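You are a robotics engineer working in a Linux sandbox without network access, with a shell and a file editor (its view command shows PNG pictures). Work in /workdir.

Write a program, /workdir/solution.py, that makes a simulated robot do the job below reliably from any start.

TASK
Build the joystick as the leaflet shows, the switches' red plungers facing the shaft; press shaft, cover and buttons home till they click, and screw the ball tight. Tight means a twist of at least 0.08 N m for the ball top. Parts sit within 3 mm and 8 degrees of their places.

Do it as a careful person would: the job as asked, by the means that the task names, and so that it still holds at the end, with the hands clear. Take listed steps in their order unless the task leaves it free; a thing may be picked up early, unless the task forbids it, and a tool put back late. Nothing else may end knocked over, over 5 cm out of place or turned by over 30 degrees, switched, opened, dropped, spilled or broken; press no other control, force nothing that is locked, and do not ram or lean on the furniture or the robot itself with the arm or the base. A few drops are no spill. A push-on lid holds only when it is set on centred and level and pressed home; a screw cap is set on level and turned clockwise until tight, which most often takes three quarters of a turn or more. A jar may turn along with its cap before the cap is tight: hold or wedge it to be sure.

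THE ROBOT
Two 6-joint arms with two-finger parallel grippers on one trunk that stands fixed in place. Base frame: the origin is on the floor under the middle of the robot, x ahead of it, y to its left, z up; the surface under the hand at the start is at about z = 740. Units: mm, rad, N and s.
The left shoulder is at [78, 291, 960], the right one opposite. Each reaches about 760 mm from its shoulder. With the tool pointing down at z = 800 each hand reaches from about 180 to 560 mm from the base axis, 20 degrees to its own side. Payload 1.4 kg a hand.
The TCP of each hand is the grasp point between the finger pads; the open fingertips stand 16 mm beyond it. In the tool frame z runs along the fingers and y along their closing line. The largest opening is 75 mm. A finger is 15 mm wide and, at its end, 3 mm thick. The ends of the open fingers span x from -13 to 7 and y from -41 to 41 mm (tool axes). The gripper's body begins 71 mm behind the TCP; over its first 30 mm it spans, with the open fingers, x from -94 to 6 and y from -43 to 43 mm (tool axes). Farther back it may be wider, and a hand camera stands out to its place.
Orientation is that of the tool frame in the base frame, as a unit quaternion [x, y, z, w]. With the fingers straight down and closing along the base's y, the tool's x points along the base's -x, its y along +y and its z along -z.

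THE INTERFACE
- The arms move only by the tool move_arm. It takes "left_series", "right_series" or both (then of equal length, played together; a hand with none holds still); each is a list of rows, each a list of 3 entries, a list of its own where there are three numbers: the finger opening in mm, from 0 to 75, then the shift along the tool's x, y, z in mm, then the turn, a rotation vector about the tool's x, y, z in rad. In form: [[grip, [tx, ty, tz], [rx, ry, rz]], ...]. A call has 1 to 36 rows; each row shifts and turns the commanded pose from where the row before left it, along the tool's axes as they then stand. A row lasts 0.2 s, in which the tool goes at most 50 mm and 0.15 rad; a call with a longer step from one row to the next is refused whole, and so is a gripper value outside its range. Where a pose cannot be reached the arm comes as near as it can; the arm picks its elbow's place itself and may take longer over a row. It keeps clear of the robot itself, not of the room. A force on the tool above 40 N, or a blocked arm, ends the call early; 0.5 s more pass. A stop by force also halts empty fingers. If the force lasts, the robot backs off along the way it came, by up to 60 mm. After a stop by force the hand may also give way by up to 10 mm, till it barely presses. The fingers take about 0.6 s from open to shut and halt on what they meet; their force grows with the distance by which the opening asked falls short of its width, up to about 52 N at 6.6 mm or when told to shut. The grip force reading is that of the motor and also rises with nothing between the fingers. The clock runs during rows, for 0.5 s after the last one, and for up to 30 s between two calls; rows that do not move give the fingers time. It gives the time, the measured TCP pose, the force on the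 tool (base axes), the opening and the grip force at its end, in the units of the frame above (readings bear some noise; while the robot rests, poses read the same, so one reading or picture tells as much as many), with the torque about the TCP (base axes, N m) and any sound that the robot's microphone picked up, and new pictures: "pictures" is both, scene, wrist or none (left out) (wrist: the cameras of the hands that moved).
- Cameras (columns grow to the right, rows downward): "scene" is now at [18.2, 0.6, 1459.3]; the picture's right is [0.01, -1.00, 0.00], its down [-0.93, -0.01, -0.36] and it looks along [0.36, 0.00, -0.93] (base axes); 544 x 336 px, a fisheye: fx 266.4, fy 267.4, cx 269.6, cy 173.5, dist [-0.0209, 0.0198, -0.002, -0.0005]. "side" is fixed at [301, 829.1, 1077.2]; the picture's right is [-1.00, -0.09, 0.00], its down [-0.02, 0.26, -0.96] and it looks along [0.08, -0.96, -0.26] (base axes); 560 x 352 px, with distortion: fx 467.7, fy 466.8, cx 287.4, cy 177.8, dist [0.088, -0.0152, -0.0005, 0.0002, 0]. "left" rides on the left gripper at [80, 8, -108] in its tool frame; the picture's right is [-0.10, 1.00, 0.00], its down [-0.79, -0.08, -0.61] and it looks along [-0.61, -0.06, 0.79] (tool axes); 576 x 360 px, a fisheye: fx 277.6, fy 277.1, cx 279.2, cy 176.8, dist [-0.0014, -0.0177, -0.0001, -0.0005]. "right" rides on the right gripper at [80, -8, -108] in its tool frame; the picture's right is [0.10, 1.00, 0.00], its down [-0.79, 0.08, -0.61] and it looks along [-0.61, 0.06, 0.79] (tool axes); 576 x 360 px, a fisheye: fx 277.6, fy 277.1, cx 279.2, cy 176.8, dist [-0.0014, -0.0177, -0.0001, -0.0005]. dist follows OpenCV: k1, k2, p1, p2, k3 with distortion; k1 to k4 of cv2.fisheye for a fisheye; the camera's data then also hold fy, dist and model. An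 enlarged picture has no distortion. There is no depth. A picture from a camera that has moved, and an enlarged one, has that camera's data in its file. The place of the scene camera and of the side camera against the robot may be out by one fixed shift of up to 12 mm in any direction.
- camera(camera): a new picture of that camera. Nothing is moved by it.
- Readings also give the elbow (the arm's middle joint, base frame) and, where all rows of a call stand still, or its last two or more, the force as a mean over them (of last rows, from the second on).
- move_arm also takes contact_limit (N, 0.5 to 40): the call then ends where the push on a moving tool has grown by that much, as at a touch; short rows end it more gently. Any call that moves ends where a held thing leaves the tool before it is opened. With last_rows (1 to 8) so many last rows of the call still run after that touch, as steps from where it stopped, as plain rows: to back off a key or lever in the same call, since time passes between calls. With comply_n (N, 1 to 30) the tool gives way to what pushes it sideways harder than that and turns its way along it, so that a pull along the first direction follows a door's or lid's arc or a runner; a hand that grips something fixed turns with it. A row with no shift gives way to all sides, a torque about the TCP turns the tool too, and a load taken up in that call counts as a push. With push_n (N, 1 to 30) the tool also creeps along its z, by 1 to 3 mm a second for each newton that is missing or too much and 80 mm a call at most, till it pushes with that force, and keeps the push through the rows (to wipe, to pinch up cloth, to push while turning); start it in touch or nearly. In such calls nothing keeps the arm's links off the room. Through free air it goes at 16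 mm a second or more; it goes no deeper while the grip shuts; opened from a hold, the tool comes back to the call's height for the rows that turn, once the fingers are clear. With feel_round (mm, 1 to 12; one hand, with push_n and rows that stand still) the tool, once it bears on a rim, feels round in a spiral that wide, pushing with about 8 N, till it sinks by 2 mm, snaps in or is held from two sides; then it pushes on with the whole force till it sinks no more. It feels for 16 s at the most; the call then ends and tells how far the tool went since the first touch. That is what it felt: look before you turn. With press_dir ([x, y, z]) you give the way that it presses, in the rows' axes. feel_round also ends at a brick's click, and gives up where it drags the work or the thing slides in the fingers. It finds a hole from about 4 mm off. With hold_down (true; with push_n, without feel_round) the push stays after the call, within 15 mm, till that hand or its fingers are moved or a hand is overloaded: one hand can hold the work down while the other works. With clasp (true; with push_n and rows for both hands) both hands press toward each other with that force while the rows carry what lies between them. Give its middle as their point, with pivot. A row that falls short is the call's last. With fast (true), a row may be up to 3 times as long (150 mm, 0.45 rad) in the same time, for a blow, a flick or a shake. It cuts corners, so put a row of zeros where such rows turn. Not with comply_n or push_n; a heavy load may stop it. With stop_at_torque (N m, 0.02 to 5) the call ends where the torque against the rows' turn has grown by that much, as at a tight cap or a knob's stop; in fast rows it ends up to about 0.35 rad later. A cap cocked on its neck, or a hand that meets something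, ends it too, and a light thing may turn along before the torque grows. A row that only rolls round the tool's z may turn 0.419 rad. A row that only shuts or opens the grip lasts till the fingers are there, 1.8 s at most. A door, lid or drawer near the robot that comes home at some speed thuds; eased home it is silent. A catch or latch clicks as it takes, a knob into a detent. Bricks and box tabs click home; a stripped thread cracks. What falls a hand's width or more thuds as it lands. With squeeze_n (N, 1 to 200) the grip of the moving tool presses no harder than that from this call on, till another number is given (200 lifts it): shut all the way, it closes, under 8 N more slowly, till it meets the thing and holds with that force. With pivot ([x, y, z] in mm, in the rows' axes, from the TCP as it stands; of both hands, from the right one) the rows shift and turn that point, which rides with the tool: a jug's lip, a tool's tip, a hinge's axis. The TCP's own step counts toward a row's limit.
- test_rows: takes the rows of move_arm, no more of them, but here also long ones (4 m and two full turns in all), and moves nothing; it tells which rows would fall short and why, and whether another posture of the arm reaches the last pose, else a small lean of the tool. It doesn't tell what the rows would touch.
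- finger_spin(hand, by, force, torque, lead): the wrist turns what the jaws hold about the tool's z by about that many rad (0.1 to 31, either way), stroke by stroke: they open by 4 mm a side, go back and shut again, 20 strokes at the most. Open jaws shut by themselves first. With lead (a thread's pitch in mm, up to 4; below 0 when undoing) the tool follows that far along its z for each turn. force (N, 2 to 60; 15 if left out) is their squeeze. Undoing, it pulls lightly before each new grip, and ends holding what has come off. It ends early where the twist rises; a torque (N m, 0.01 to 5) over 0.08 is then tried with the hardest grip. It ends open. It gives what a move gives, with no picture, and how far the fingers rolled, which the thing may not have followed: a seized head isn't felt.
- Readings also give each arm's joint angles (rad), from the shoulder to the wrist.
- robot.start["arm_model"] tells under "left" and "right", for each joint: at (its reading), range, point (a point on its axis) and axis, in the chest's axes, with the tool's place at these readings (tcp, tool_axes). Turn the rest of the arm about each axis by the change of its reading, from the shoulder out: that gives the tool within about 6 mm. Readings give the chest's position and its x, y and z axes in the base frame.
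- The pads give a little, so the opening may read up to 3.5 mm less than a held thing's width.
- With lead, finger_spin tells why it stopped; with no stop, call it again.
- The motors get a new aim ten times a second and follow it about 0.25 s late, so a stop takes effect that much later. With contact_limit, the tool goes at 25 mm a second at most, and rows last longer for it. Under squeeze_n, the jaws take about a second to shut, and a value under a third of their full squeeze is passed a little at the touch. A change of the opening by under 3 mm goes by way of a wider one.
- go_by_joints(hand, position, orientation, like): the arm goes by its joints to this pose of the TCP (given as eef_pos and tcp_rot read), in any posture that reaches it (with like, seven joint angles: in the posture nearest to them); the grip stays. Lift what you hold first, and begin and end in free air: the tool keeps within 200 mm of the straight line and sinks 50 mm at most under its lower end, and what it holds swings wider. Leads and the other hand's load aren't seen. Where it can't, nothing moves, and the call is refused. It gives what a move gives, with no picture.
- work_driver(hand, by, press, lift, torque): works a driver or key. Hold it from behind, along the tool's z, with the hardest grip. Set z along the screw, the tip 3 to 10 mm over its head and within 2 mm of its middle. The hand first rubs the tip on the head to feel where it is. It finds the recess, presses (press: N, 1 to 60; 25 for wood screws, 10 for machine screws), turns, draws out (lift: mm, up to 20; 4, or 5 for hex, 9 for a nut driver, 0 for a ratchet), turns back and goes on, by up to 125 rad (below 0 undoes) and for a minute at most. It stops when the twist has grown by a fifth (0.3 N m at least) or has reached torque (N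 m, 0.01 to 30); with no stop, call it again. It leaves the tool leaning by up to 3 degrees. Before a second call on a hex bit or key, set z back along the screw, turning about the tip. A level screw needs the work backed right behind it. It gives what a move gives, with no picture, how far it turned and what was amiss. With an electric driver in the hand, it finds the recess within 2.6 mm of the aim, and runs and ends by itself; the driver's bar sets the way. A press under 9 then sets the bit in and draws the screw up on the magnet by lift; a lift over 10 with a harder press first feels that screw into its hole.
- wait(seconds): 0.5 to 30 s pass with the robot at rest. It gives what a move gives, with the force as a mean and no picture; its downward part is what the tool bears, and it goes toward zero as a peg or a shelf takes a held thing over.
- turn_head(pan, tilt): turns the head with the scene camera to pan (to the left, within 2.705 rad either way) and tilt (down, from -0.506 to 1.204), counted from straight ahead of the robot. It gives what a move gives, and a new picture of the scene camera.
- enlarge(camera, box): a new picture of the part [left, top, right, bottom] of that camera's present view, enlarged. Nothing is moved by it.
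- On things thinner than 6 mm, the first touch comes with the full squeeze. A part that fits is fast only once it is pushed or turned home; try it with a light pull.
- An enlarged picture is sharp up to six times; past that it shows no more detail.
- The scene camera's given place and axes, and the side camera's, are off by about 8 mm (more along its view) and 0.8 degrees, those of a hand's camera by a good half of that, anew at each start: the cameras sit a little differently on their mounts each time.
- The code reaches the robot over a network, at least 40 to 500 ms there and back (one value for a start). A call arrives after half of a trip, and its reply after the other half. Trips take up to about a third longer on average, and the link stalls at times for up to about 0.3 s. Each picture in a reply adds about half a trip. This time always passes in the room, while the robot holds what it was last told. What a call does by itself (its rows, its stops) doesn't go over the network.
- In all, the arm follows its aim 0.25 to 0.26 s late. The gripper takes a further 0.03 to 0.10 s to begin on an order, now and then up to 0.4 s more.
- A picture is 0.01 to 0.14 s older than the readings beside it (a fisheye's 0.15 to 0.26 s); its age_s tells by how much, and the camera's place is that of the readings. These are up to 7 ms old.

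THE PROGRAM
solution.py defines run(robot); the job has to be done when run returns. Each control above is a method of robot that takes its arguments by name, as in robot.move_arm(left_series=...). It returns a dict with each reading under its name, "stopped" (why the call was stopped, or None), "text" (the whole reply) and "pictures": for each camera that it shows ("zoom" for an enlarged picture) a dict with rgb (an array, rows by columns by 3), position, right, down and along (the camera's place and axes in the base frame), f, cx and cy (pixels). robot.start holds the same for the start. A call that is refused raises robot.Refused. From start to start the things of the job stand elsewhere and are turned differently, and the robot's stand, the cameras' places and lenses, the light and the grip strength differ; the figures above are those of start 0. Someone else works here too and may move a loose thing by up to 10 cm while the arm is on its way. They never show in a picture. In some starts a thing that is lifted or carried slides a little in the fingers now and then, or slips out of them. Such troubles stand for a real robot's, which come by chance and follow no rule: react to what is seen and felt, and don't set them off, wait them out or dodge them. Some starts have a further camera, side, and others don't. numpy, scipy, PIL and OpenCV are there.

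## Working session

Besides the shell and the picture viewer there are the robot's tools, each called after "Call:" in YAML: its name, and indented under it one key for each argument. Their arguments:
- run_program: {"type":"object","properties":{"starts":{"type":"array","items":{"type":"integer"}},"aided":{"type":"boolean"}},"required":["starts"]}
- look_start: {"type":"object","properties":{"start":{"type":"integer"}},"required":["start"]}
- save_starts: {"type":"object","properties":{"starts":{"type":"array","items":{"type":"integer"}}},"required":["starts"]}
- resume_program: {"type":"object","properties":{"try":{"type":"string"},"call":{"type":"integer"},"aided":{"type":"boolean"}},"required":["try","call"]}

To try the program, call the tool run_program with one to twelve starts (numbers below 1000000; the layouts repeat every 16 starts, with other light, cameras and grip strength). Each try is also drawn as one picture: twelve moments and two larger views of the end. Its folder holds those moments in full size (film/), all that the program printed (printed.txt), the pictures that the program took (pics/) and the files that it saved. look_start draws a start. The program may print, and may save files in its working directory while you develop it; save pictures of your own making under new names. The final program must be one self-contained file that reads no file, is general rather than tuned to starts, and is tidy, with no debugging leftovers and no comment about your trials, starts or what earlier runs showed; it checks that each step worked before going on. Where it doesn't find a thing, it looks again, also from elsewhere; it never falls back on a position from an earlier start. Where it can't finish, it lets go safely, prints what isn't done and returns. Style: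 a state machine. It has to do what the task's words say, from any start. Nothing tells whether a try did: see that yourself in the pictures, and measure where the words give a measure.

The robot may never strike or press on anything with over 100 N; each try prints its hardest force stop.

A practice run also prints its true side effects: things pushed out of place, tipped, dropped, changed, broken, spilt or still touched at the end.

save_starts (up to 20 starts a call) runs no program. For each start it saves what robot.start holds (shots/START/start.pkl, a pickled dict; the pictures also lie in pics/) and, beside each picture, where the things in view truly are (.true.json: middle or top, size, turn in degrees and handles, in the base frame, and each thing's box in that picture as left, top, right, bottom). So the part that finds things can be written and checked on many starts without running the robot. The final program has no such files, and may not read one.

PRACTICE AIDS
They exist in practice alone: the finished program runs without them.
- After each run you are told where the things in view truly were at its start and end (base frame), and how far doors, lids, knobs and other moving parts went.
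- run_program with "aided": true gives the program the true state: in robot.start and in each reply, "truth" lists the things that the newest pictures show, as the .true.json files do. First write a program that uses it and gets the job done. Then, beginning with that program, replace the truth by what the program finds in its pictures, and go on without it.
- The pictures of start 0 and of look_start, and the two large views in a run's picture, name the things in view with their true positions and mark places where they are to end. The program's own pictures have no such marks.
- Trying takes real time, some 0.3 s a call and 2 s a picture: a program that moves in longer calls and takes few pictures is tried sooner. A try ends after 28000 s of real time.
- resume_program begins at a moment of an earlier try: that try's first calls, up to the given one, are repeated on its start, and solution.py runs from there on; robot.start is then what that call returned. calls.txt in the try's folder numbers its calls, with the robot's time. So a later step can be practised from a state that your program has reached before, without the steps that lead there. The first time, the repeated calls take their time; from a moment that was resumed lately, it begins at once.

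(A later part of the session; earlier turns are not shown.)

```bash
cd /workdir && cat src/f_plan.py
```

```text
# ----------------------------------------------------------------------------
# Planning: which hand holds a part how, and the way there
# ----------------------------------------------------------------------------

# Leans of the hand toward where its camera looks, and what each costs.
TILTS = {0.0: 0.0, 0.2: 0.5, -0.2: 0.8, 0.38: 1.2, -0.37: 1.6, 0.55: 2.0, 0.7: 2.8, 0.82: 3.5,
         1.05: 4.5}
WIDE_TILTS = np.linspace(-0.6, 0.82, 8)  # all that the hand can lean just above the table
LIFT = 30.0
STROKE_GAP = 48.0
OWN_FRONT = 150.0  # the robot's own mounting plate ends here; it would also block the camera
OWN_PLATE = np.mgrid[OWN_FRONT:OWN_FRONT + 1, -390:391:15, 830:921:15].reshape(3, -1).T


@dataclass
class Plan:
    part: Thing
    hand: str
    hold: Hold
    grasp: np.ndarray  # the tool in the part's frame
    target: np.ndarray  # where the part is to go
    cost: float
    relay: bool = False  # the target is a spot on the bench


@dataclass
class Stroke:
    hand: str
    first: np.ndarray  # the tool's pose at its start, from the ball's centre
    angle: float
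    cost: float


class Clutter:
    """All that a hand has to keep clear of."""

    def __init__(self, world, skip=None):
        points, margins = [OWN_PLATE], [np.zeros(len(OWN_PLATE))]
        for thing in world.things:
            carrier = thing.host or thing
            if thing.known and skip not in (thing, carrier):
                points.append(apply(thing.place, thing.kind.shape.skin))
                margins.append(np.full(len(points[-1]), carrier.kind.margin * world.caution))
        self.points, self.margins = np.concatenate(points), np.concatenate(margins)

    def room(self, tool, gap, load=()):
        """The least distance from the gripper and from the solids it carries."""
        local = apply(inverse(tool), self.points)
        near = (np.abs(local - [0, 0, -80]) < [150, 130, 210]).all(1)
        solids = [*HAND_SOLIDS, *finger_solids(round(gap)), *load]
        return (outside(local[near], solids) - self.margins[near]).min(initial=50)

    def opening(self, tool, width):
        """The finger gap that is best for coming down round a part, and the room it leaves."""
        choices = [(width + 2 * play, min(self.room(shifted(tool, UP * up), width + 2 * play)
                                          for up in (0, 15, 35)), play) for play in (8, 5, 3)]
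        return max(choices, key=lambda choice: min(choice[1] + 1, choice[2]))[:2]


def strain(world, hand, tools):
    """The cost of tool poses: high near the joints' limits, endless beyond them."""
    q = world.readings(hand, tools)
    slack = joint_slack(q)
    cost = 3 * np.clip(0.3 - slack, 0, None).sum(-1) + 0.1 * abs(q[..., 5]) + 0.5 * abs(q[..., 1])
    ahead = (tools @ [-WRIST_TO_TCP[0], 0, -110, 1])[..., 0] - OWN_FRONT
    cost += 0.03 * np.clip(115 - ahead, 0, None)
    lowest = (tools[..., 2, :3] @ np.concatenate(HAND_BOXES).T).min(-1) + tools[..., 2, 3]
    return np.where((slack.min(-1) > 0.07) & (ahead > 75) & (lowest > TABLE - 1), cost, np.inf)


def near_body(tool):
    return tool[2, 3] < 930 and apply(tool, gripper_corners(40))[:, 0].min() < OWN_FRONT + 110


def blindness(grasp):
    """The cost of holding the cover so that the camera cannot see past its edge."""
    beyond = (np.abs(apply(grasp, CAMERA)[:2]) - COVER.shape.skin[:, :2].max(0)).max()
    return 0.2 * np.clip(20 - beyond, 0, 18)


def workable(kind, place, choices, most_lift):
    """The grasps that leave the hand clear of the part itself and, raised a bit, of the table."""
    found = []
    for hold, grasp, cost in choices:
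        lift = max(0, TABLE + 1.5 - apply(place @ grasp, gripper_corners(hold.width))[:, 2].min())
        grasp = shifted(grasp, place[2, :3] * lift)
        solids = HAND_SOLIDS + finger_solids(round(hold.spread + 6))
        if lift < most_lift and outside(apply(inverse(grasp), kind.shape.skin), solids).min() > 0:
            found.append((hold, grasp, cost + hold.cost + 4 * abs(hold.skew)))
    if not found:
        raise Trouble(f"the fingers cannot get round the {kind.name}")
    holds, grasps, costs = zip(*found)
    return holds, np.array(grasps), np.array(costs)


@lru_cache
def upright_grasps(kind, skews):
    choices = []
    for hold, skew in product(kind.holds, (0.0, *skews)):
        hold = replace(hold, skew=skew)
        for yaw, (tilt, cost) in product(hold.yaws, TILTS.items()):
            grasp = hold.grasp(yaw, tilt)
            choices.append((hold, grasp, cost + (kind is COVER and blindness(grasp))))
    return workable(kind, pose(UP * TABLE), choices, 2.5)


def righting_grasps(kind, place):
    """Grasps with level jaws on a toppled part; those that can right it farthest cost least."""
    choices = []
    for hold, skew in product(kind.holds, (0.0, *kind.skews)):
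        hold = replace(hold, point=hold.point - UP * 2.5, skew=skew, righting=True)
        for (x, y, z), tilt in product(hold.sides @ place[:3, :3].T, WIDE_TILTS):
            if abs(z) < (0.75 if kind.period > 2 else 0.3):
                tool = hand_down(apply(place, hold.point), math.atan2(-x, y) + skew, tilt)
                grasp = inverse(place) @ tool @ inverse(pose(hold.pad))
                end = righted(kind, hold, inverse(hold.squared(inverse(grasp))))
                unsteady = 0.15 * apply(end, hold.point)[2] * (kind is SWITCH)
                choices.append((hold, grasp, 4 * abs(z) + abs(tilt) / 2 + 5 * lean(end) + unsteady))
    return workable(kind, place, choices, 6)


def righted(kind, hold, grasp, flat=False):
    """The pose over a spot that is nearest to upright (or to flat) for a part held like this."""
    tilt = math.atan2(-grasp[2, 0], -grasp[2, 2])
    tilt -= flat * math.copysign(math.pi / 2, tilt)
    tool = hand_down([0, 0, 0], 0, np.clip(tilt, WIDE_TILTS[0], WIDE_TILTS[-1]))
    points = apply(tool @ inverse(grasp), kind.shape.skin)
    lowest = min(points[:, 2].min(), apply(tool, gripper_corners(hold.width))[:, 2].min() - 1.5)
    return shifted(tool @ inverse(grasp), -np.r_[points[:, :2].mean(0), lowest])


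def turned(kind, at):
    """All the poses in which a part looks as it does in this one."""
    period = kind.period or math.pi / 12
    return [at @ pose(yaw=k * period) for k in range(round(2 * math.pi / period))]


def strains(world, tools, rise):
    """For each hand, the cost of tool poses from which it must be able to rise so far."""
    return np.array([np.maximum(strain(world, hand, tools),
                                strain(world, hand, shifted(tools, UP * rise)) / 2)
                     for hand in SIDES])


class Grips:
    """The ways to take hold of a thing, with their costs for each hand."""

    def __init__(self, world, thing, skews=()):
        self.world, self.thing, self.clutter = world, thing, Clutter(world, thing)
        self.holds, self.grasps, self.costs = upright_grasps(thing.kind, skews)
        self.tools, self.confinements = None, {}
        self.attitude = pose()  # in which the thing is set down on the bench

    def righting(self):
        self.holds, self.grasps, self.costs = righting_grasps(self.thing.kind, self.thing.place)
        return self.at(self.thing.place)

    def at(self, place, rise=LIFT):
        self.tools = place @ self.grasps
        self.costs = self.costs + strains(self.world, self.tools, rise)
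        for k in np.flatnonzero(np.isfinite(self.costs).any(0)):
            self.costs[:, k] += self.crowding(self.tools[k], self.holds[k].spread)
        return self

    def only(self, hand, hold, grasp):
        self.holds, self.grasps = [hold], grasp[None]
        self.costs = np.array([[0 if side == hand else np.inf] for side in SIDES])
        if hold.righting:
            self.attitude = righted(self.thing.kind, hold, grasp, self.thing.kind is SHAFT)
        return self

    def crowding(self, tool, width):
        room = self.clutter.opening(tool, width)[1]
        return np.inf if room < 0 else 0.15 * max(0, 9 - room)

    def confinement(self, arm, k):
        if self.tools is not None and (arm, k) not in self.confinements:
            self.confinements[arm, k] = arm.confinement(self.tools[k])
        return self.confinements.get((arm, k), 0.0)

    def table(self, targets, rise=LIFT, twist=0.0):
        """The cost, by hand, target and grasp, of bringing the thing to the targets."""
        able = np.isfinite(self.costs).any(0)
        table = np.full((len(SIDES), len(targets), len(able)), np.inf)
        ends = [strains(self.world, (targets @ pose(yaw=-turn))[:, None] @ self.grasps[able], rise)
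                for turn in {0.0, twist / 2, twist}]
        table[..., able] = self.costs[:, None, able] + np.max(ends, 0)
        return table

    def plan(self, targets, rise=LIFT, twist=0.0, extras=0.0):
        """The cheapest plan, or None; extras are further costs of the targets."""
        table = self.table(np.array(targets), rise, twist) + np.reshape(extras, (-1, 1))
        best, found = None, 0
        for _ in range(600):
            side, target, k = np.unravel_index(table.argmin(), table.shape)
            cost, table[side, target, k] = table[side, target, k], np.inf
            if cost == np.inf or best and (cost > best.cost - 0.2 or found > 25):
                break
            arm, tool = self.world.arms[list(SIDES)[side]], targets[target] @ self.grasps[k]
            if self.confinement(arm, k) == np.inf:
                table[side, :, k] = np.inf
                continue
            bar = best.cost if best else np.inf
            cost += self.confinement(arm, k) + self.crowding(tool, self.holds[k].spread)
            found += cost < np.inf
            if cost < bar and (cost := cost + arm.confinement(tool)) < bar:
                best = Plan(self.thing, arm.hand, self.holds[k], self.grasps[k], targets[target],
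                            cost)
        return best


def cheapest(plans):
    return min(filter(None, plans), key=lambda plan: plan.cost, default=None)


def depth_in(outline, points):
    """How far the points lie inside the convex hull of an outline; below zero outside it."""
    return -outside(points, [hull(outline[:, :2])])


def free_spots(world, grips, near, avoid=()):
    """Poses on the bench where a thing can be set down, and what each costs."""
    grid = np.mgrid[280:521:24, -300:301:24].reshape(2, -1).T.astype(float)
    radius = np.linalg.norm(apply(grips.attitude, grips.thing.kind.shape.skin)[:, :2], axis=1).max()
    room = cKDTree(grips.clutter.points[:, :2]).query(grid)[0] - radius
    for outline in avoid:
        room = np.minimum(room, -depth_in(outline, grid) - radius)
    good = (room > 8) & (depth_in(world.bench, grid) > 0.8 * radius + 15)
    wanted = 110 if grips.holds[0].righting else 40
    cost = 0.04 * np.clip(wanted - room, 0, None) + np.linalg.norm(grid - near[:2], axis=1) / 400
    yaws = np.arange(12) * math.pi / 6
    spots = [pose([*spot, TABLE], yaw=yaw) for spot in grid[good] for yaw in yaws]
    return np.reshape(spots, (-1, 4, 4)), np.repeat(cost[good], len(yaws))


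class Planner:
    """Plans the next move of a part toward the seat of a step."""

    def __init__(self, world, step):
        self.world, self.step = world, step
        self.seat = world.the(BASE).pose @ shifted(step.seat, UP * step.drop)

    def to_seat(self, grips):
        kind = self.step.kind
        return grips.plan(turned(kind, self.seat), self.step.clear - self.step.drop, kind.twist)

    def to_bench(self, grips, near, avoid=()):
        """Sets the part down where it can be taken up again for its seat."""
        spots, costs = free_spots(self.world, grips, near, avoid)
        onward = Grips(self.world, grips.thing).at(self.seat, self.step.clear - self.step.drop)
        later = onward.table(spots).min((0, 2))
        if grips.holds[0].righting:
            leans = np.array([hand_down(UP * 25, yaw, tilt)
                              for yaw, tilt in product(ALONG_X, WIDE_TILTS[[0, -1]])])
            again = strains(self.world, spots[:, None] @ leans, LIFT)
            later = later.clip(0, 5) + again.clip(0, 3).sum(2).min(0)
        plan = grips.plan(spots @ grips.attitude, extras=costs + later)
        return plan and replace(plan, relay=True)

    def best(self, parts, steps):
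        """Straight to the seat where that is easy, else by way of the bench; None if no way."""
        plan = cheapest(map(self.direct, parts))
        if plan is None or plan.cost > 4.5 and not self.step.relays:
            plan = (cheapest(map(self.relay, parts)) or plan
                    or cheapest(self.clearing(part, steps) for part in parts))
        return plan

    def direct(self, part):
        if not part.toppled:
            return self.to_seat(Grips(self.world, part).at(part.place))
        return self.to_seat(Grips(self.world, part).righting()) if part.kind is SHAFT else None

    def relay(self, part, avoid=()):
        if part.toppled:
            plan = Grips(self.world, part).righting().plan([part.place])
            return plan and replace(plan, relay=True)
        if part.kind is SHAFT:
            return None
        grips = Grips(self.world, part, part.kind.skews).at(part.place)
        return self.to_bench(grips, part.place[:3, 3], avoid)

    def clearing(self, part, steps):
        """Moves another part out of the way of the hand."""
        for other in self.world.standing():
            near = min(norm((other.pose - at)[:2, 3]) for at in (part.place, self.seat))
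            if other is part or not other.kind.holds or near > 150 + other.kind.radius:
                continue
            stood, other.pose = other.pose, None
            plan = self.direct(part) or self.relay(part)
            other.pose = stood
            if plan:
                avoid = [apply(at @ plan.grasp, gripper_corners(60))
                         for at in (part.place, plan.target)]
                step = next(step for step in steps if step.kind is other.kind and not step.done)
                if plan := Planner(self.world, step).relay(other, avoid):
                    return plan
        return None


def vantages(world, point, distance):
    """Hands and their poses that show a point from different sides, the easiest first."""
    clutter, choices, eyes = Clutter(world), [], []
    for hand, yaw, tilt in product(SIDES, np.arange(12) * math.pi / 6, (-0.2, 0.0, 0.38)):
        tool = hand_down(point, yaw, tilt) @ pose(UP * -distance)
        choices.append((strain(world, hand, tool) + TILTS[tilt], hand, tool))
    for cost, hand, tool in sorted(choices, key=lambda choice: choice[0]):
        eye = apply(tool, CAMERA)
        if (cost < np.inf and all(norm(eye - other) > 90 for other in eyes)
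                and clutter.room(tool, 75) > 12 and world.arms[hand].confinement(tool) < 1):
            eyes.append(eye)
            yield hand, tool


def swung(tool, centre, angle):
    """The pose turned clockwise about the upright line through a point."""
    return pose(centre, yaw=-angle) @ pose(-centre) @ tool


def turning_room(world, hand, tool, centre, angles):
    """For each angle, whether the open hand can be swung so far round the ball."""
    tools = np.array([swung(tool, centre, angle) for angle in angles])
    clutter = Clutter(world, world.the(BALL))
    costs = np.max([strain(world, hand, shifted(tools, UP * up)) for up in (-7, 10)], 0)
    return [cost < np.inf and clutter.room(shifted(at, UP * -7), STROKE_GAP) > 4
            for cost, at in zip(costs, tools)]


def best_stroke(world, centre):
    """The longest easy stroke round the ball, or None."""
    angles, strokes = np.arange(140) * math.pi / 35, []
    for hand, (tilt, cost) in product(SIDES, TILTS.items()):
        grasp, run = shifted(BALL.holds[0].grasp(0, tilt), -np.array(BALL_CENTRE)), 0
        room = turning_room(world, hand, shifted(grasp, centre), centre, angles[:70])
        for angle, free in zip(angles, room + room):
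            run = run + 1 if free else 0
            span = (run - 1) * angles[1]
            used = min(0.88 * span, 2.7)
            if used > 0.25:
                first = swung(grasp, np.zeros(3), angle - (span + used) / 2)
                strokes.append(Stroke(hand, first, used, 0.25 * cost - used - 0.05 * span))
    return cheapest(strokes)


def raised(side, q, height):
    """The arm's posture with the TCP straight above, as near as the joints allow."""
    tool = forward(side, q)
    tool[2, 3] = max(tool[2, 3], height)
    inward = (swivel_point(side) - tool[:3, 3]) * [0.01, 0.01, 0]
    while np.isnan(q := joints_for(side, tool)).any():
        tool = shifted(tool, inward)
    return within_limits(q, 0.03)


def route(world, hand, start, goal, gap, load, floor):
    """Joint angles that lead straight up, across above everything, and straight down."""
    side, clutter = SIDES[hand], Clutter(world)
    ends = [forward(side, q)[2, 3] for q in (start, goal)]

    def room(level):
        a, b = raised(side, start, level), raised(side, goal, level)
        step = jacobian(side, (a + b) / 2) @ (b - a)
        path = np.linspace(a, b, 2 + int(norm(step[:3]) / 15 + norm(step[3:]) / 0.15))
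        return min(clutter.room(forward(side, q + world.joint_errors(hand, q)), gap, load)
                   for q in path)

    levels = np.arange(max(floor, min(ends)), max(*ends, 960) + 1, 20)
    level = next((z for z in levels if room(z) > 16), None) or max(levels, key=room)
    up, down = ([raised(side, q, z) for z in np.arange(level, end, -25)]
                for q, end in zip((start, goal), ends))
    return up[::-1] + down + [goal]
```

```bash
cd /workdir && sed -n 1,330p src/i_job.py
```

```text
# ----------------------------------------------------------------------------
# The job: a state machine in which each state returns the next one
# ----------------------------------------------------------------------------

PATIENCE = 8  # troubles that one step may have
THREAD = 6.0  # the length of the ball's thread, at 1 mm a turn
FORCES = (4, 8, 12, 17, 23)  # N, tried in turn on a part that has to click
TIGHT = 0.17  # N m beyond the running torque


@dataclass(eq=False)
class Step:
    name: str
    kind: Kind
    seat: np.ndarray  # in the base's frame
    catches: tuple  # heights above the seat at which the part can catch on something
    clear: float  # the height above the seat at which it is brought in
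    drop: float = 0.0  # the height above the seat at which it is let go
    clicks: bool = False
    done: bool = False
    troubles: int = 0
    relays: int = 0
    regripped: bool = False
    doubted: bool = False  # one look has missed the part in its seat


def leaflet_steps():
    return [*[Step(f"switch {k + 1}", SWITCH, seat, (9.5,), 26)
              for k, seat in enumerate(SWITCH_SEATS)],
            Step("shaft", SHAFT, pose([*AXIS, 13]), (11.5,), 36, clicks=True),
            Step("ring", RING, pose([*AXIS, SOCKET_TOP]), (78.5, 68.5), 94, drop=11),
            Step("cover", COVER, pose([0, 0, 12]), (58, 15), 120, clicks=True),
            *[Step(f"button {k + 1}", BUTTON, pose([*hole, 28]), (18,), 34, drop=5, clicks=True)
              for k, hole in enumerate(BUTTON_HOLES)],
            Step("sleeve", SLEEVE, pose([*AXIS, 61]), (42, 32), 58),
            Step("ball", BALL, pose([*AXIS, 95]), (8,), 24, drop=THREAD)]


class Job:
    def __init__(self, robot):
        self.robot, self.world = robot, World()
        self.eyes = Eyes(robot, self.world)
        self.arms = {hand: Arm(robot, self.world, hand) for hand in SIDES}
        self.base, self.steps = self.world.the(BASE), leaflet_steps()
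        self.world.the(SHAFT).sit(self.world.the(HOLDER), SHAFT_IN_HOLDER)
        self.arm = self.plan = self.stroke = None
        self.seat = self.goal = pose()  # the part's seat in the base's frame, and as last seen
        self.catches, self.attempts = [], 0
        self.turned, self.torques = 0.0, []

    @property
    def step(self):
        return next((step for step in self.steps if not step.done), None)

    @property
    def resting(self):
        """The part that was left in its seat and is not yet known to be home."""
        return next(iter(self.base.riders[sum(step.done for step in self.steps):]), None)

    def run(self, state):
        while state:
            checkpoint(self, state)  #D
            try:
                state = state()
            except (Trouble, self.robot.Refused, np.linalg.LinAlgError) as trouble:
                print(f"Trouble in {state.__name__}: {trouble}")
                state = self.after_trouble(state, trouble)
        undone = [step.name for step in self.steps if not step.done]
        print("Not done: " + ", ".join(undone) if undone else "The joystick is built.")

    def after_trouble(self, state, trouble):
        if state == self.finish:
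            return None
        if self.step is None or state == self.give_up:
            return self.finish
        self.step.troubles += 1
        if self.step.troubles > PATIENCE:
            return self.give_up
        if state == self.fetch and self.step.troubles % 3 == 0 and not self.arm.load:
            self.plan.part.fall(self.arm.tool[:3, 3])  # it may have been knocked over
            return self.recover
        return self.choose if isinstance(trouble, Outdated) else self.recover

    # -- helpers --

    def use(self, arm):
        for other in self.arms.values():
            if other is not arm:
                other.park()
        self.arm = arm
        return arm

    def loose_parts(self):
        """The parts that the step can use; one that has fallen comes first."""
        parts = [part for part in self.world.all(self.step.kind)
                 if part.known and part.host is not self.base]
        return [part for part in parts if part.leads] or parts

    def present_grip(self, arm):
        return Grips(self.world, arm.load).only(arm.hand, self.plan.hold, inverse(arm.held))

    def headroom(self):
        """How far the open hand has to rise to be clear of the part and of its seat."""
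        step, part = self.step, self.plan.part
        shaft = step.catches[0] - step.drop if part.kind is RING and part.host else 0
        hold = self.plan.hold
        return max(part.kind.height - hold.point[2], shaft, 30 * hold.righting) + 21

    def look_at_seat(self, radius=60):
        """Measure the held part and its seat in one picture."""
        arm, kind = self.arm, self.step.kind
        middle = apply(arm.tool @ arm.held, UP * kind.height / 3)
        view = arm.view(middle, max(radius, kind.radius + 15))
        self.eyes.see_load(arm, view)
        self.goal = self.eyes.see(view, self.base, 0.4 if kind is COVER else 0.5) @ self.seat

    def miss(self):
        return difference(self.arm.tool @ self.arm.held, self.goal)

    def above_seat(self, height, aside=(0, 0)):
        """The tool's pose that has the held part so high above its seat."""
        return shifted(self.goal, [*aside, height]) @ inverse(self.arm.held)

    def clicked(self):
        return self.step.clicks and self.world.click

    def press(self, tool):
        """Push harder and harder till the part clicks, as far as the arm's posture allows."""
        for force in FORCES:
            if self.clicked() or force > max(FORCES[0], self.arm.strength()):
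                break
            self.arm.push(tool, force)
            log("press", None, [], force, difference(self.arm.tool, tool) * DEG, self.arm.force)  #D

    def let_go(self):
        arm = self.arm
        arm.let_go(Clutter(self.world, arm.load).opening(arm.tool, self.plan.hold.spread)[0])
        arm.ease(shifted(arm.tool, UP * self.headroom()), 5, learn=False)

    def leave(self):
        """Let go of the part in its seat."""
        short = max(0, self.miss()[2] - self.step.drop)
        self.arm.load.sit(self.base, shifted(self.seat, UP * short))
        self.world.doubt(self.base, 1.0, 0.01)
        self.let_go()

    def get_clear(self):
        """Rise out of the work; the hand keeps its part unless that is gone or fast in the base."""
        arm = self.arm
        if arm is None or arm.parked:
            return
        if arm.load and not arm.load.host and arm.has(self.plan.hold):
            miss = self.miss()
            if norm(miss[:2]) < 20 and miss[2] < self.step.catches[0] + 3 and arm.tug():
                self.leave()
        elif arm.load or arm.grip < arm.gap - 2:
            if arm.load and not arm.load.host:
                self.note_fall()
            arm.let_go(arm.gap + 12)
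        arm.withdraw()

    def note_fall(self):
        """A part that was over its seat is looked for there first; the cover is easy to find."""
        part = self.arm.load
        if part.kind not in (SHAFT, BALL) and not self.plan.relay and norm(self.miss()[:2]) < 8:
            part.sit(self.base, self.seat)
        elif part.kind is not COVER:
            part.fall(apply(self.arm.tool @ self.arm.held, part.kind.middle))

    # -- states: getting to know the bench --

    def prepare(self):
        for arm in self.arms.values():
            arm.park()
            arm.calibrate()
        return self.survey

    def survey(self):
        for arm in self.arms.values():
            arm.park()
        self.eyes.scan_from_head()
        return self.look_around

    def look_around(self):
        """Look with the hands' cameras for what the head did not find."""
        for (x, z, tilt), arm in product(((300, 1000, 0.0), (440, 960, 0.4)), self.arms.values()):
            if any(not thing.kind.rough for thing in self.world.missing()):
                self.use(arm).travel(hand_down([x, 190 * arm.side, z], 0, tilt),
                                     None if arm.load else 75)
                self.eyes.scan_from_hand(arm, below(apply(arm.tool, [-30, 0, 240]))).partial()
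        if self.base.pose is None:
            raise Trouble("the base is not found")
        return self.sight

    def sight(self):
        """Each arm looks at a thing from high above, which ties it to the head's view."""
        for arm in self.arms.values():
            if not arm.tied:
                root = swivel_point(arm.side)
                thing = min((thing for thing in self.world.standing() if not thing.kind.rough),
                            key=lambda thing: abs(norm(thing.pose[:2, 3] - root[:2]) - 380)
                            + {BASE: 0, COVER: 100}.get(thing.kind, 200))
                away = (thing.pose[:3, 3] - root) * [1, 1, 0]
                stand = root + away * min(1, 400 / norm(away)) + UP * -70
                tilt = np.clip((norm(away) - 450) / 400, 0, 0.5)
                self.use(arm).travel(hand_down(stand, math.atan2(away[1], away[0]), tilt), 75)
                self.eyes.see(arm.view(thing.pose[:3, 3], thing.kind.radius + 35), thing)
                arm.tied = True
        return self.choose

    def seek(self):
        """Look for a fallen part from several sides, till a second look bears out a first."""
        part = self.world.fallen()
        for count, lead in enumerate(part.leads):
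            sides = vantages(self.world, lead + UP * 15, 105 + part.kind.reach)
            for look, (hand, tool) in enumerate(islice(sides, 5)):
                arm = self.use(self.arms[hand])
                arm.travel(tool, 75)
                with suppress(Trouble):
                    if part.known:
                        view = arm.view(apply(part.pose, part.kind.middle), part.kind.reach + 25)
                        if not self.world.is_taken(part, self.eyes.see(view, part, 0.6)):
                            return self.place_fallen(part)
                self.eyes.hunt(arm, part, lead)
                if not part.known and look >= (0 if count else 2):
                    break
            part.lose()
        part.leads = []
        raise Trouble(f"the {part.kind.name} is not found")

    def place_fallen(self, part):
        """The part is either in its seat already or lies loose."""
        step, found = self.step, inverse(self.base.pose) @ part.pose
        part.leads = [below(part.pose[:3, 3])]
        seat = min(turned(step.kind, step.seat), key=lambda seat: norm(difference(found, seat)[3:]))
        miss = difference(found, seat)
        log("fallen", None, [], part.kind.name, part.pose[:3, 3], round(lean(part.pose) * 57.3), miss * DEG)  #D
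        truth(self.robot, True)  #D
        if (part.kind is step.kind and norm(miss[:2]) < 4 and abs(miss[2]) < step.drop + 5
                and norm(miss[3:]) < 0.2):
            self.seat, part.leads = seat, []
            part.sit(self.base, shifted(seat, UP * max(0, miss[2] - step.drop)))
        return self.choose

    # -- states: taking a part --

    def choose(self):
        step = self.step
        if step is None:
            return self.finish
        if any(arm.load for arm in self.arms.values()):
            return self.choose_again
        if self.world.fallen():
            return self.seek
        if self.resting:
            return self.reach_ball if step.kind is BALL else self.revisit
        planner, parts = Planner(self.world, step), self.loose_parts()
        if not parts:
            for part in self.world.missing():
                if part.kind is step.kind and step.troubles:
                    part.fall(self.base.pose[:3, 3])
            raise Trouble(f"no {step.kind.name} is found")
        for caution in (1.0, 0.4):
            self.world.caution = caution
            if plan := planner.best(parts, self.steps):
                break
        if plan is None or plan.relay and step.relays > 7:
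            raise Trouble(f"no hand can bring the {step.kind.name} to its place")
        self.plan = plan
        log("plan", None, [], step.name, plan.part.kind.name, plan.hand, plan.hold.point, round(math.asin(-plan.grasp[2, 0]), 2), round(plan.cost, 2), plan.part.place[:3, 3], plan.relay, plan.hold.skew, self.world.caution)  #D
        return self.fetch

    def choose_again(self):
        """With a part still in the hand: try its seat anew, or set it down for a fresh hold."""
        arm = self.use(self.arms[self.plan.hand])
        planner = Planner(self.world, self.step)
        grips = self.present_grip(arm)
        onward = arm.load.kind is self.step.kind and planner.to_seat(grips)
        if arm.load.kind is SHAFT and (onward or not self.plan.hold.righting):
            onward = onward or self.plan
        elif not onward or self.step.troubles % 2 == 0 or self.plan.hold.righting:
            onward = planner.to_bench(grips, self.base.pose[:3, 3]) or onward
        if not onward:
            raise Trouble(f"there is no place for the {arm.load.kind.name}")
        self.plan = onward
        return self.set_down if onward.relay else self.carry

    def fetch(self):
        plan, part = self.plan, self.plan.part
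        arm, carrier = self.use(self.arms[plan.hand]), part.host or part
        planned, grasp = part.place, plan.grasp
        gap = Clutter(self.world, part).opening(planned @ grasp, plan.hold.spread)[0]
        above = self.headroom() + 3
        arm.travel(shifted(planned @ grasp, UP * above), min(75, gap + 16))
        arm.grip = gap
        for border, height in ((28, above - 10), (12, 0)):
            if plan.hold.righting:
                view = arm.view(apply(part.place, part.kind.middle), part.kind.reach + border + 6)
            else:
                view = arm.view(part.place[:3, 3], carrier.kind.radius + border)
            self.eyes.see(view, carrier)
            if (norm(difference(part.place, planned)[3:]) > 0.3 or not all(
                    arm.reaches(shifted(part.place @ grasp, UP * up)) for up in (0, 20))):
                raise Outdated(f"the {part.kind.name} stands otherwise than was planned for")
            miss = arm.ease(shifted(part.place @ grasp, UP * height))
        log("down", None, [], miss * DEG, arm.droop * 1e3)  #D
        for _ in range(2):
            if np.abs(miss[:3]).max() > 1.3:
                miss = arm.ease(part.place @ grasp)
                log("down", None, [], miss * DEG, arm.droop * 1e3)  #D
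        if np.abs(miss[:3]).max() > 5:
            raise Trouble(f"the fingers do not get round the {part.kind.name}")
        arm.take_hold(part, part.place, plan.hold)
        arm.play([arm.aimed(q) for q in arm.line(shifted(arm.tool, UP * 20), 4)])
        if plan.hold.righting:
            arm.withdraw()
            return self.choose_again
        return self.set_down if plan.relay else self.carry

    def tip_up(self):
        """Put a toppled part down as near to upright as the hand can turn it, and let it settle."""
        arm, part = self.arm, self.arm.load
        tool = self.plan.target @ inverse(arm.held)
        arm.travel(shifted(tool, UP * 70))
        arm.ease(tool, 4, learn=False)
        arm.push(tool, 1.0)
        log("tip", None, [], round(lean(arm.tool @ arm.held) * 57.3), difference(arm.tool, tool) * DEG)  #D
        part.fall(apply(self.plan.target, part.kind.middle))
        self.step.relays += 1
        self.let_go()
```

```bash
cd /workdir && sed -n 330,640p src/i_job.py
```

```text
        self.let_go()
        arm.withdraw()
        return self.choose

    def set_down(self):
        if self.plan.hold.righting:
            return self.tip_up()
        arm, target = self.arm, self.plan.target
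        part = arm.load
        arm.travel(shifted(target, UP * 20) @ inverse(arm.held))
        self.eyes.see_load(arm, arm.view((arm.tool @ arm.held)[:3, 3], part.kind.radius + 28))
        arm.ease(shifted(target, UP * -1) @ inverse(arm.held), learn=False)
        arm.push(target @ inverse(arm.held), 1.5)
        stands = arm.tool @ arm.held
        self.world.put(part, pose([*stands[:2, 3], TABLE], yaw=heading(stands)), 3, 0.1)
        self.let_go()
        self.step.relays += 1
        self.eyes.see(arm.view(part.pose[:3, 3], part.kind.radius + 28), part)
        return self.choose

    # -- states: fitting a part --

    def carry(self):
        arm, step = self.arm, self.step
        self.seat = min(turned(step.kind, step.seat), key=lambda seat: abs(wrap(
            heading(self.base.pose @ seat) - heading(self.plan.target))))
        self.goal = self.base.pose @ self.seat
        self.catches, self.attempts, self.world.click = list(step.catches), 0, False
        if step.kind is COVER:
            return self.peer
        arm.travel(self.above_seat(step.clear))
        self.look_at_seat()
        return self.align

    def peer(self):
        """The cover will hide the base, so look at that from a little to one side."""
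        arm, over = self.arm, self.above_seat(self.step.clear)
        facing = heading(over @ pose(matrix=FLIP))
        asides = [shifted(over, rot(UP * (facing + turn)) @ [far, 0, 0])
                  for turn, far in ((0, 55), (0.8, 60), (-0.8, 60), (1.6, 65), (-1.6, 65))]
        arm.travel(next(filter(arm.reaches, asides), over))
        view = arm.view(self.base.pose[:3, 3], 115)
        self.eyes.see_load(arm, view)
        self.goal = self.eyes.see(view, self.base) @ self.seat
        arm.travel(self.above_seat(self.step.clear))
        return self.align

    def align(self):
        for _ in range(3):
            self.arm.ease(self.above_seat(self.catches[0] + 5), 3.5)
            self.look_at_seat()
            log("hover", None, [], self.miss() * DEG, self.arm.droop * 1e3)  #D
            if norm(self.miss()[:2]) < 1.4:
                break
        return self.insert

    def insert(self):
        """Try the part lightly at its next catch; each new attempt aims a little aside."""
        arm, catch = self.arm, self.catches[0]
        asides = [(0, 0), (0, 0), *circle(1.2, count=5)]
        if self.attempts >= len(asides):
            raise Trouble(f"the {self.step.name} does not go in")
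        tool = self.above_seat(catch - 3, asides[self.attempts])
        arm.ease(tool, 1.5, learn=False)
        arm.push(tool, 2.5)
        self.world.doubt(self.base, 0.5, 0.005)
        log("peck", None, [], self.miss() * DEG, arm.force)  #D
        if self.step.kind is BALL:
            return self.start_thread
        if self.miss()[2] > catch - 2.2 or norm(self.miss()[:2]) > 10:
            self.attempts += 1
            return self.align
        self.catches.pop(0)
        return self.align if self.catches else self.lower

    def lower(self):
        arm, step = self.arm, self.step
        tool = self.above_seat(step.drop)
        arm.ease(tool, 2.5, learn=False)
        if step.drop:
            if self.miss()[2] > step.drop + 5:
                arm.push(tool, 2.5)
            log("low", None, [], self.miss() * DEG, arm.force)  #D
            return self.try_again if self.miss()[2] > step.drop + 5 else self.release
        if step.clicks:
            self.press(tool)
        else:
            arm.push(tool, FORCES[0])
        if self.clicked():
            return self.release
        if step.clicks and arm.strength() < FORCES[2] and not step.regripped:
            step.regripped = True
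            self.leave()
            return self.revisit
        self.look_at_seat()
        miss = self.miss()
        log("seen", None, [], miss * DEG, arm.force)  #D
        if norm(miss[:2]) > 2.2 or miss[2] > (1.5 if step.clicks else 5.5) or norm(miss[3:]) > 0.12:
            return self.try_again
        return self.release if not step.clicks or arm.tug() else self.try_again

    def try_again(self):
        self.catches = self.catches or list(self.step.catches[-1:])
        self.attempts += 1
        self.arm.ease(shifted(self.arm.tool, UP * (self.catches[0] + 5 - self.miss()[2])), 3.5)
        return self.align

    def release(self):
        self.leave()
        if self.step.kind is BUTTON:
            return self.press_home
        return self.accept if self.step.clicks else self.check

    def revisit(self):
        """Come back to a part that rests in its seat, with the hold that suits the seat best."""
        part, step = self.resting, self.step
        place = shifted(part.place, UP * step.drop)
        if not (plan := Grips(self.world, part).at(place).plan([place])):
            raise Trouble(f"no hand reaches the {step.name}")
        self.plan, arm = plan, self.use(self.arms[plan.hand])
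        arm.held = inverse(plan.grasp)
        gap = Clutter(self.world, part).opening(place @ plan.grasp, plan.hold.width)[0]
        arm.travel(shifted(place @ plan.grasp, UP * self.headroom()), gap)
        log("revisit", None, [], plan.hand, round(math.asin(-plan.grasp[2, 0]), 2), plan.cost)  #D
        return self.take_again if step.clicks and not step.drop else self.check

    def take_again(self):
        arm, part = self.arm, self.resting
        self.eyes.see(arm.view(part.place[:3, 3], BASE.radius + 15), self.base, 0.4)
        arm.ease(part.place @ self.plan.grasp)
        arm.take_hold(part, part.place, self.plan.hold)
        self.catches = []
        self.look_at_seat()
        return self.lower

    def press_home(self):
        """Press on the top of the part with the shut fingers, harder and harder till it clicks."""
        arm = self.arm
        arm.set_grip(1)
        tips = apply(arm.tool, box((-5.5, 5.3), [0], [TIP]))
        top = apply(self.goal, UP * (self.step.kind.height + np.ptp(tips[:, 2]) / 2))
        touch = shifted(arm.tool, top - tips.mean(0))
        arm.ease(shifted(touch, UP * 7), 3.5)
        self.press(touch)
        arm.ease(shifted(touch, UP * 22), 5, learn=False)
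        arm.set_grip(self.plan.hold.width + 14)
        self.world.doubt(self.base, 1.0, 0.01)
        return self.accept if self.clicked() else self.check

    def check(self):
        arm, step, part = self.arm, self.step, self.resting
        found = self.eyes.see_seated(arm.view(part.place[:3, 3], 50), part, self.seat)
        if found is None or found[2, 3] < self.seat[2, 3] - 4.5:
            if step.doubted:
                part.fall(part.place[:3, 3])
            step.doubted = not step.doubted
            raise Trouble(f"the {step.name} is not seen in its place")
        miss = difference(found, self.seat)
        home = (miss[2] < (3 if step.kind is SWITCH else 4.5) and norm(miss[:2]) < 2.8
                and norm(miss[3:]) < 0.13)
        if home and not step.clicks:
            return self.accept
        place, self.goal = self.base.pose @ found, self.base.pose @ self.seat
        arm.ease(shifted(place, UP * max(0, step.drop - miss[2] - 2)) @ inverse(arm.held))
        arm.take_hold(part, place, self.plan.hold)
        if home and arm.tug():
            self.leave()
            return self.accept
        return self.try_again

    def accept(self):
        self.resting.sit(self.base, self.seat)
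        self.step.done, self.world.click = True, False
        truth(self.robot)  #D
        return self.choose

    # -- states: screwing the ball on --

    def start_thread(self):
        """Turn the ball as far as this hold allows, and try it with a light pull."""
        arm, miss = self.arm, self.miss()
        if norm(miss[:2]) > 2.8 or miss[2] > THREAD + 3.5:
            return self.try_again
        tool, centre = arm.tool, apply(arm.tool @ arm.held, BALL_CENTRE)
        angles = np.arange(0, 2.3, 0.1)
        room = turning_room(self.world, arm.hand, tool, centre, angles[1:])
        angle = angles[(room + [False]).index(False)]
        for start, end in pieces(angle, 0.45):
            arm.swing(tool, centre, start, end, 3)
        if not arm.tug():
            arm.swing(shifted(tool, UP * 10), centre, angle + 0.01, 0, 0)
            return self.try_again
        self.turned = angle
        self.leave()
        return self.reach_ball

    def ball_centre(self, base):
        height = max(0, THREAD - self.turned / (2 * math.pi))
        return apply(base @ self.step.seat, BALL_CENTRE) + UP * height

    def reach_ball(self):
        self.world.doubt(self.base, 1.5, 0.02)
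        centre = self.ball_centre(self.base.pose)
        self.stroke = best_stroke(self.world, centre)
        if self.stroke is None:
            raise Trouble("no hand can turn the ball")
        arm = self.use(self.arms[self.stroke.hand])
        arm.travel(shifted(self.stroke.first, centre + UP * 40), STROKE_GAP + 10)
        log("stroke", None, [], self.stroke.hand, math.asin(-self.stroke.first[2, 0]), self.stroke.angle)  #D
        if self.ball_height() is None:
            self.resting.fall(centre)
            raise Trouble("the ball is not on the shaft")
        return self.screw

    def ball_height(self):
        """How far above its seat the ball is seen; None if it is not there."""
        view = self.arm.view(apply(self.base.pose, [*AXIS, 70]), 80)
        found = self.eyes.see_seated(view, self.resting, self.step.seat)
        return None if found is None else found[2, 3] - self.step.seat[2, 3]

    def screw(self):
        """One stroke of the wrist round the shaft, in pieces between which the torque is read."""
        arm, stroke = self.arm, self.stroke
        if self.turned > 2 * math.pi * (THREAD + 5):
            raise Trouble("the ball does not get tight")
        self.world.doubt(self.base, 0.7, 0.007)
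        view = arm.view(apply(self.base.pose, [*AXIS, 50]), 75)
        centre = self.ball_centre(self.eyes.see(view, self.base))
        tool = shifted(stroke.first, centre)
        arm.grip = STROKE_GAP
        arm.ease(tool, 4)
        arm.set_grip(0)
        if abs(arm.gap - BALL.holds[0].width + 1.5) > 3.5:
            raise Trouble("the ball is not between the fingers")
        near_end = self.turned + stroke.angle > 2 * math.pi * (THREAD - 0.8)
        for start, end in pieces(stroke.angle, 0.2 if near_end else 0.4):
            arm.swing(tool, centre, start, end, 2)
            self.turned += end - start
            if self.resists():
                arm.swing(tool, centre, end, end + 0.06, 2)
                if self.resists():
                    return self.check_ball
        log("turned", None, [], self.turned, np.array(self.torques[-len(pieces(stroke.angle, 0.2 if near_end else 0.4)):]) * 100, arm.gap)  #D
        arm.let_go(STROKE_GAP)
        arm.swing(tool, centre, stroke.angle, 0, 0)
        return self.screw

    def resists(self):
        self.torques.append(self.arm.torque[2])
        return self.torques[-1] > TIGHT + np.clip(np.median(self.torques), 0.03, 0.12)

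    def check_ball(self):
        """A ball that resists is tight only if it is all the way down."""
        arm = self.arm
        log("tight", None, [], self.turned, np.array(self.torques[-8:]) * 100)  #D
        arm.let_go(STROKE_GAP + 6)
        arm.ease(shifted(arm.tool, UP * 30), 5, learn=False)
        self.world.doubt(self.base, 5, 0.1)
        height = self.ball_height()
        if height is None or height > 2 and self.turned < 2 * math.pi * (THREAD - 0.7):
            raise Trouble("the ball is not all the way down")
        self.step.done = True
        truth(self.robot)  #D
        return self.finish

    # -- states: troubles and the end --

    def recover(self):
        """Get the hand out of the work and look afresh."""
        self.get_clear()
        if self.resting and self.clicked():
            self.accept()
        for thing in self.world.standing():
            self.world.doubt(thing, 1.5, 0.02)
        return self.survey if self.arm else self.prepare

    def give_up(self):
        """Set down what a hand still holds."""
        self.get_clear()
        for arm in self.arms.values():
            if arm.load:
                grips = self.present_grip(self.use(arm))
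                spots, costs = free_spots(self.world, grips, arm.tool[:3, 3])
                if plan := grips.plan(spots @ grips.attitude, extras=costs):
                    self.plan = plan
                    self.set_down()
        return self.finish

    def finish(self):
        self.get_clear()
        for arm in self.arms.values():
            arm.park()
        return None


def pieces(angle, size):
    """An angle cut into equal pieces of at most this size."""
    cuts = np.linspace(0, angle, math.ceil(angle / size) + 1)
    return list(zip(cuts, cuts[1:]))
```

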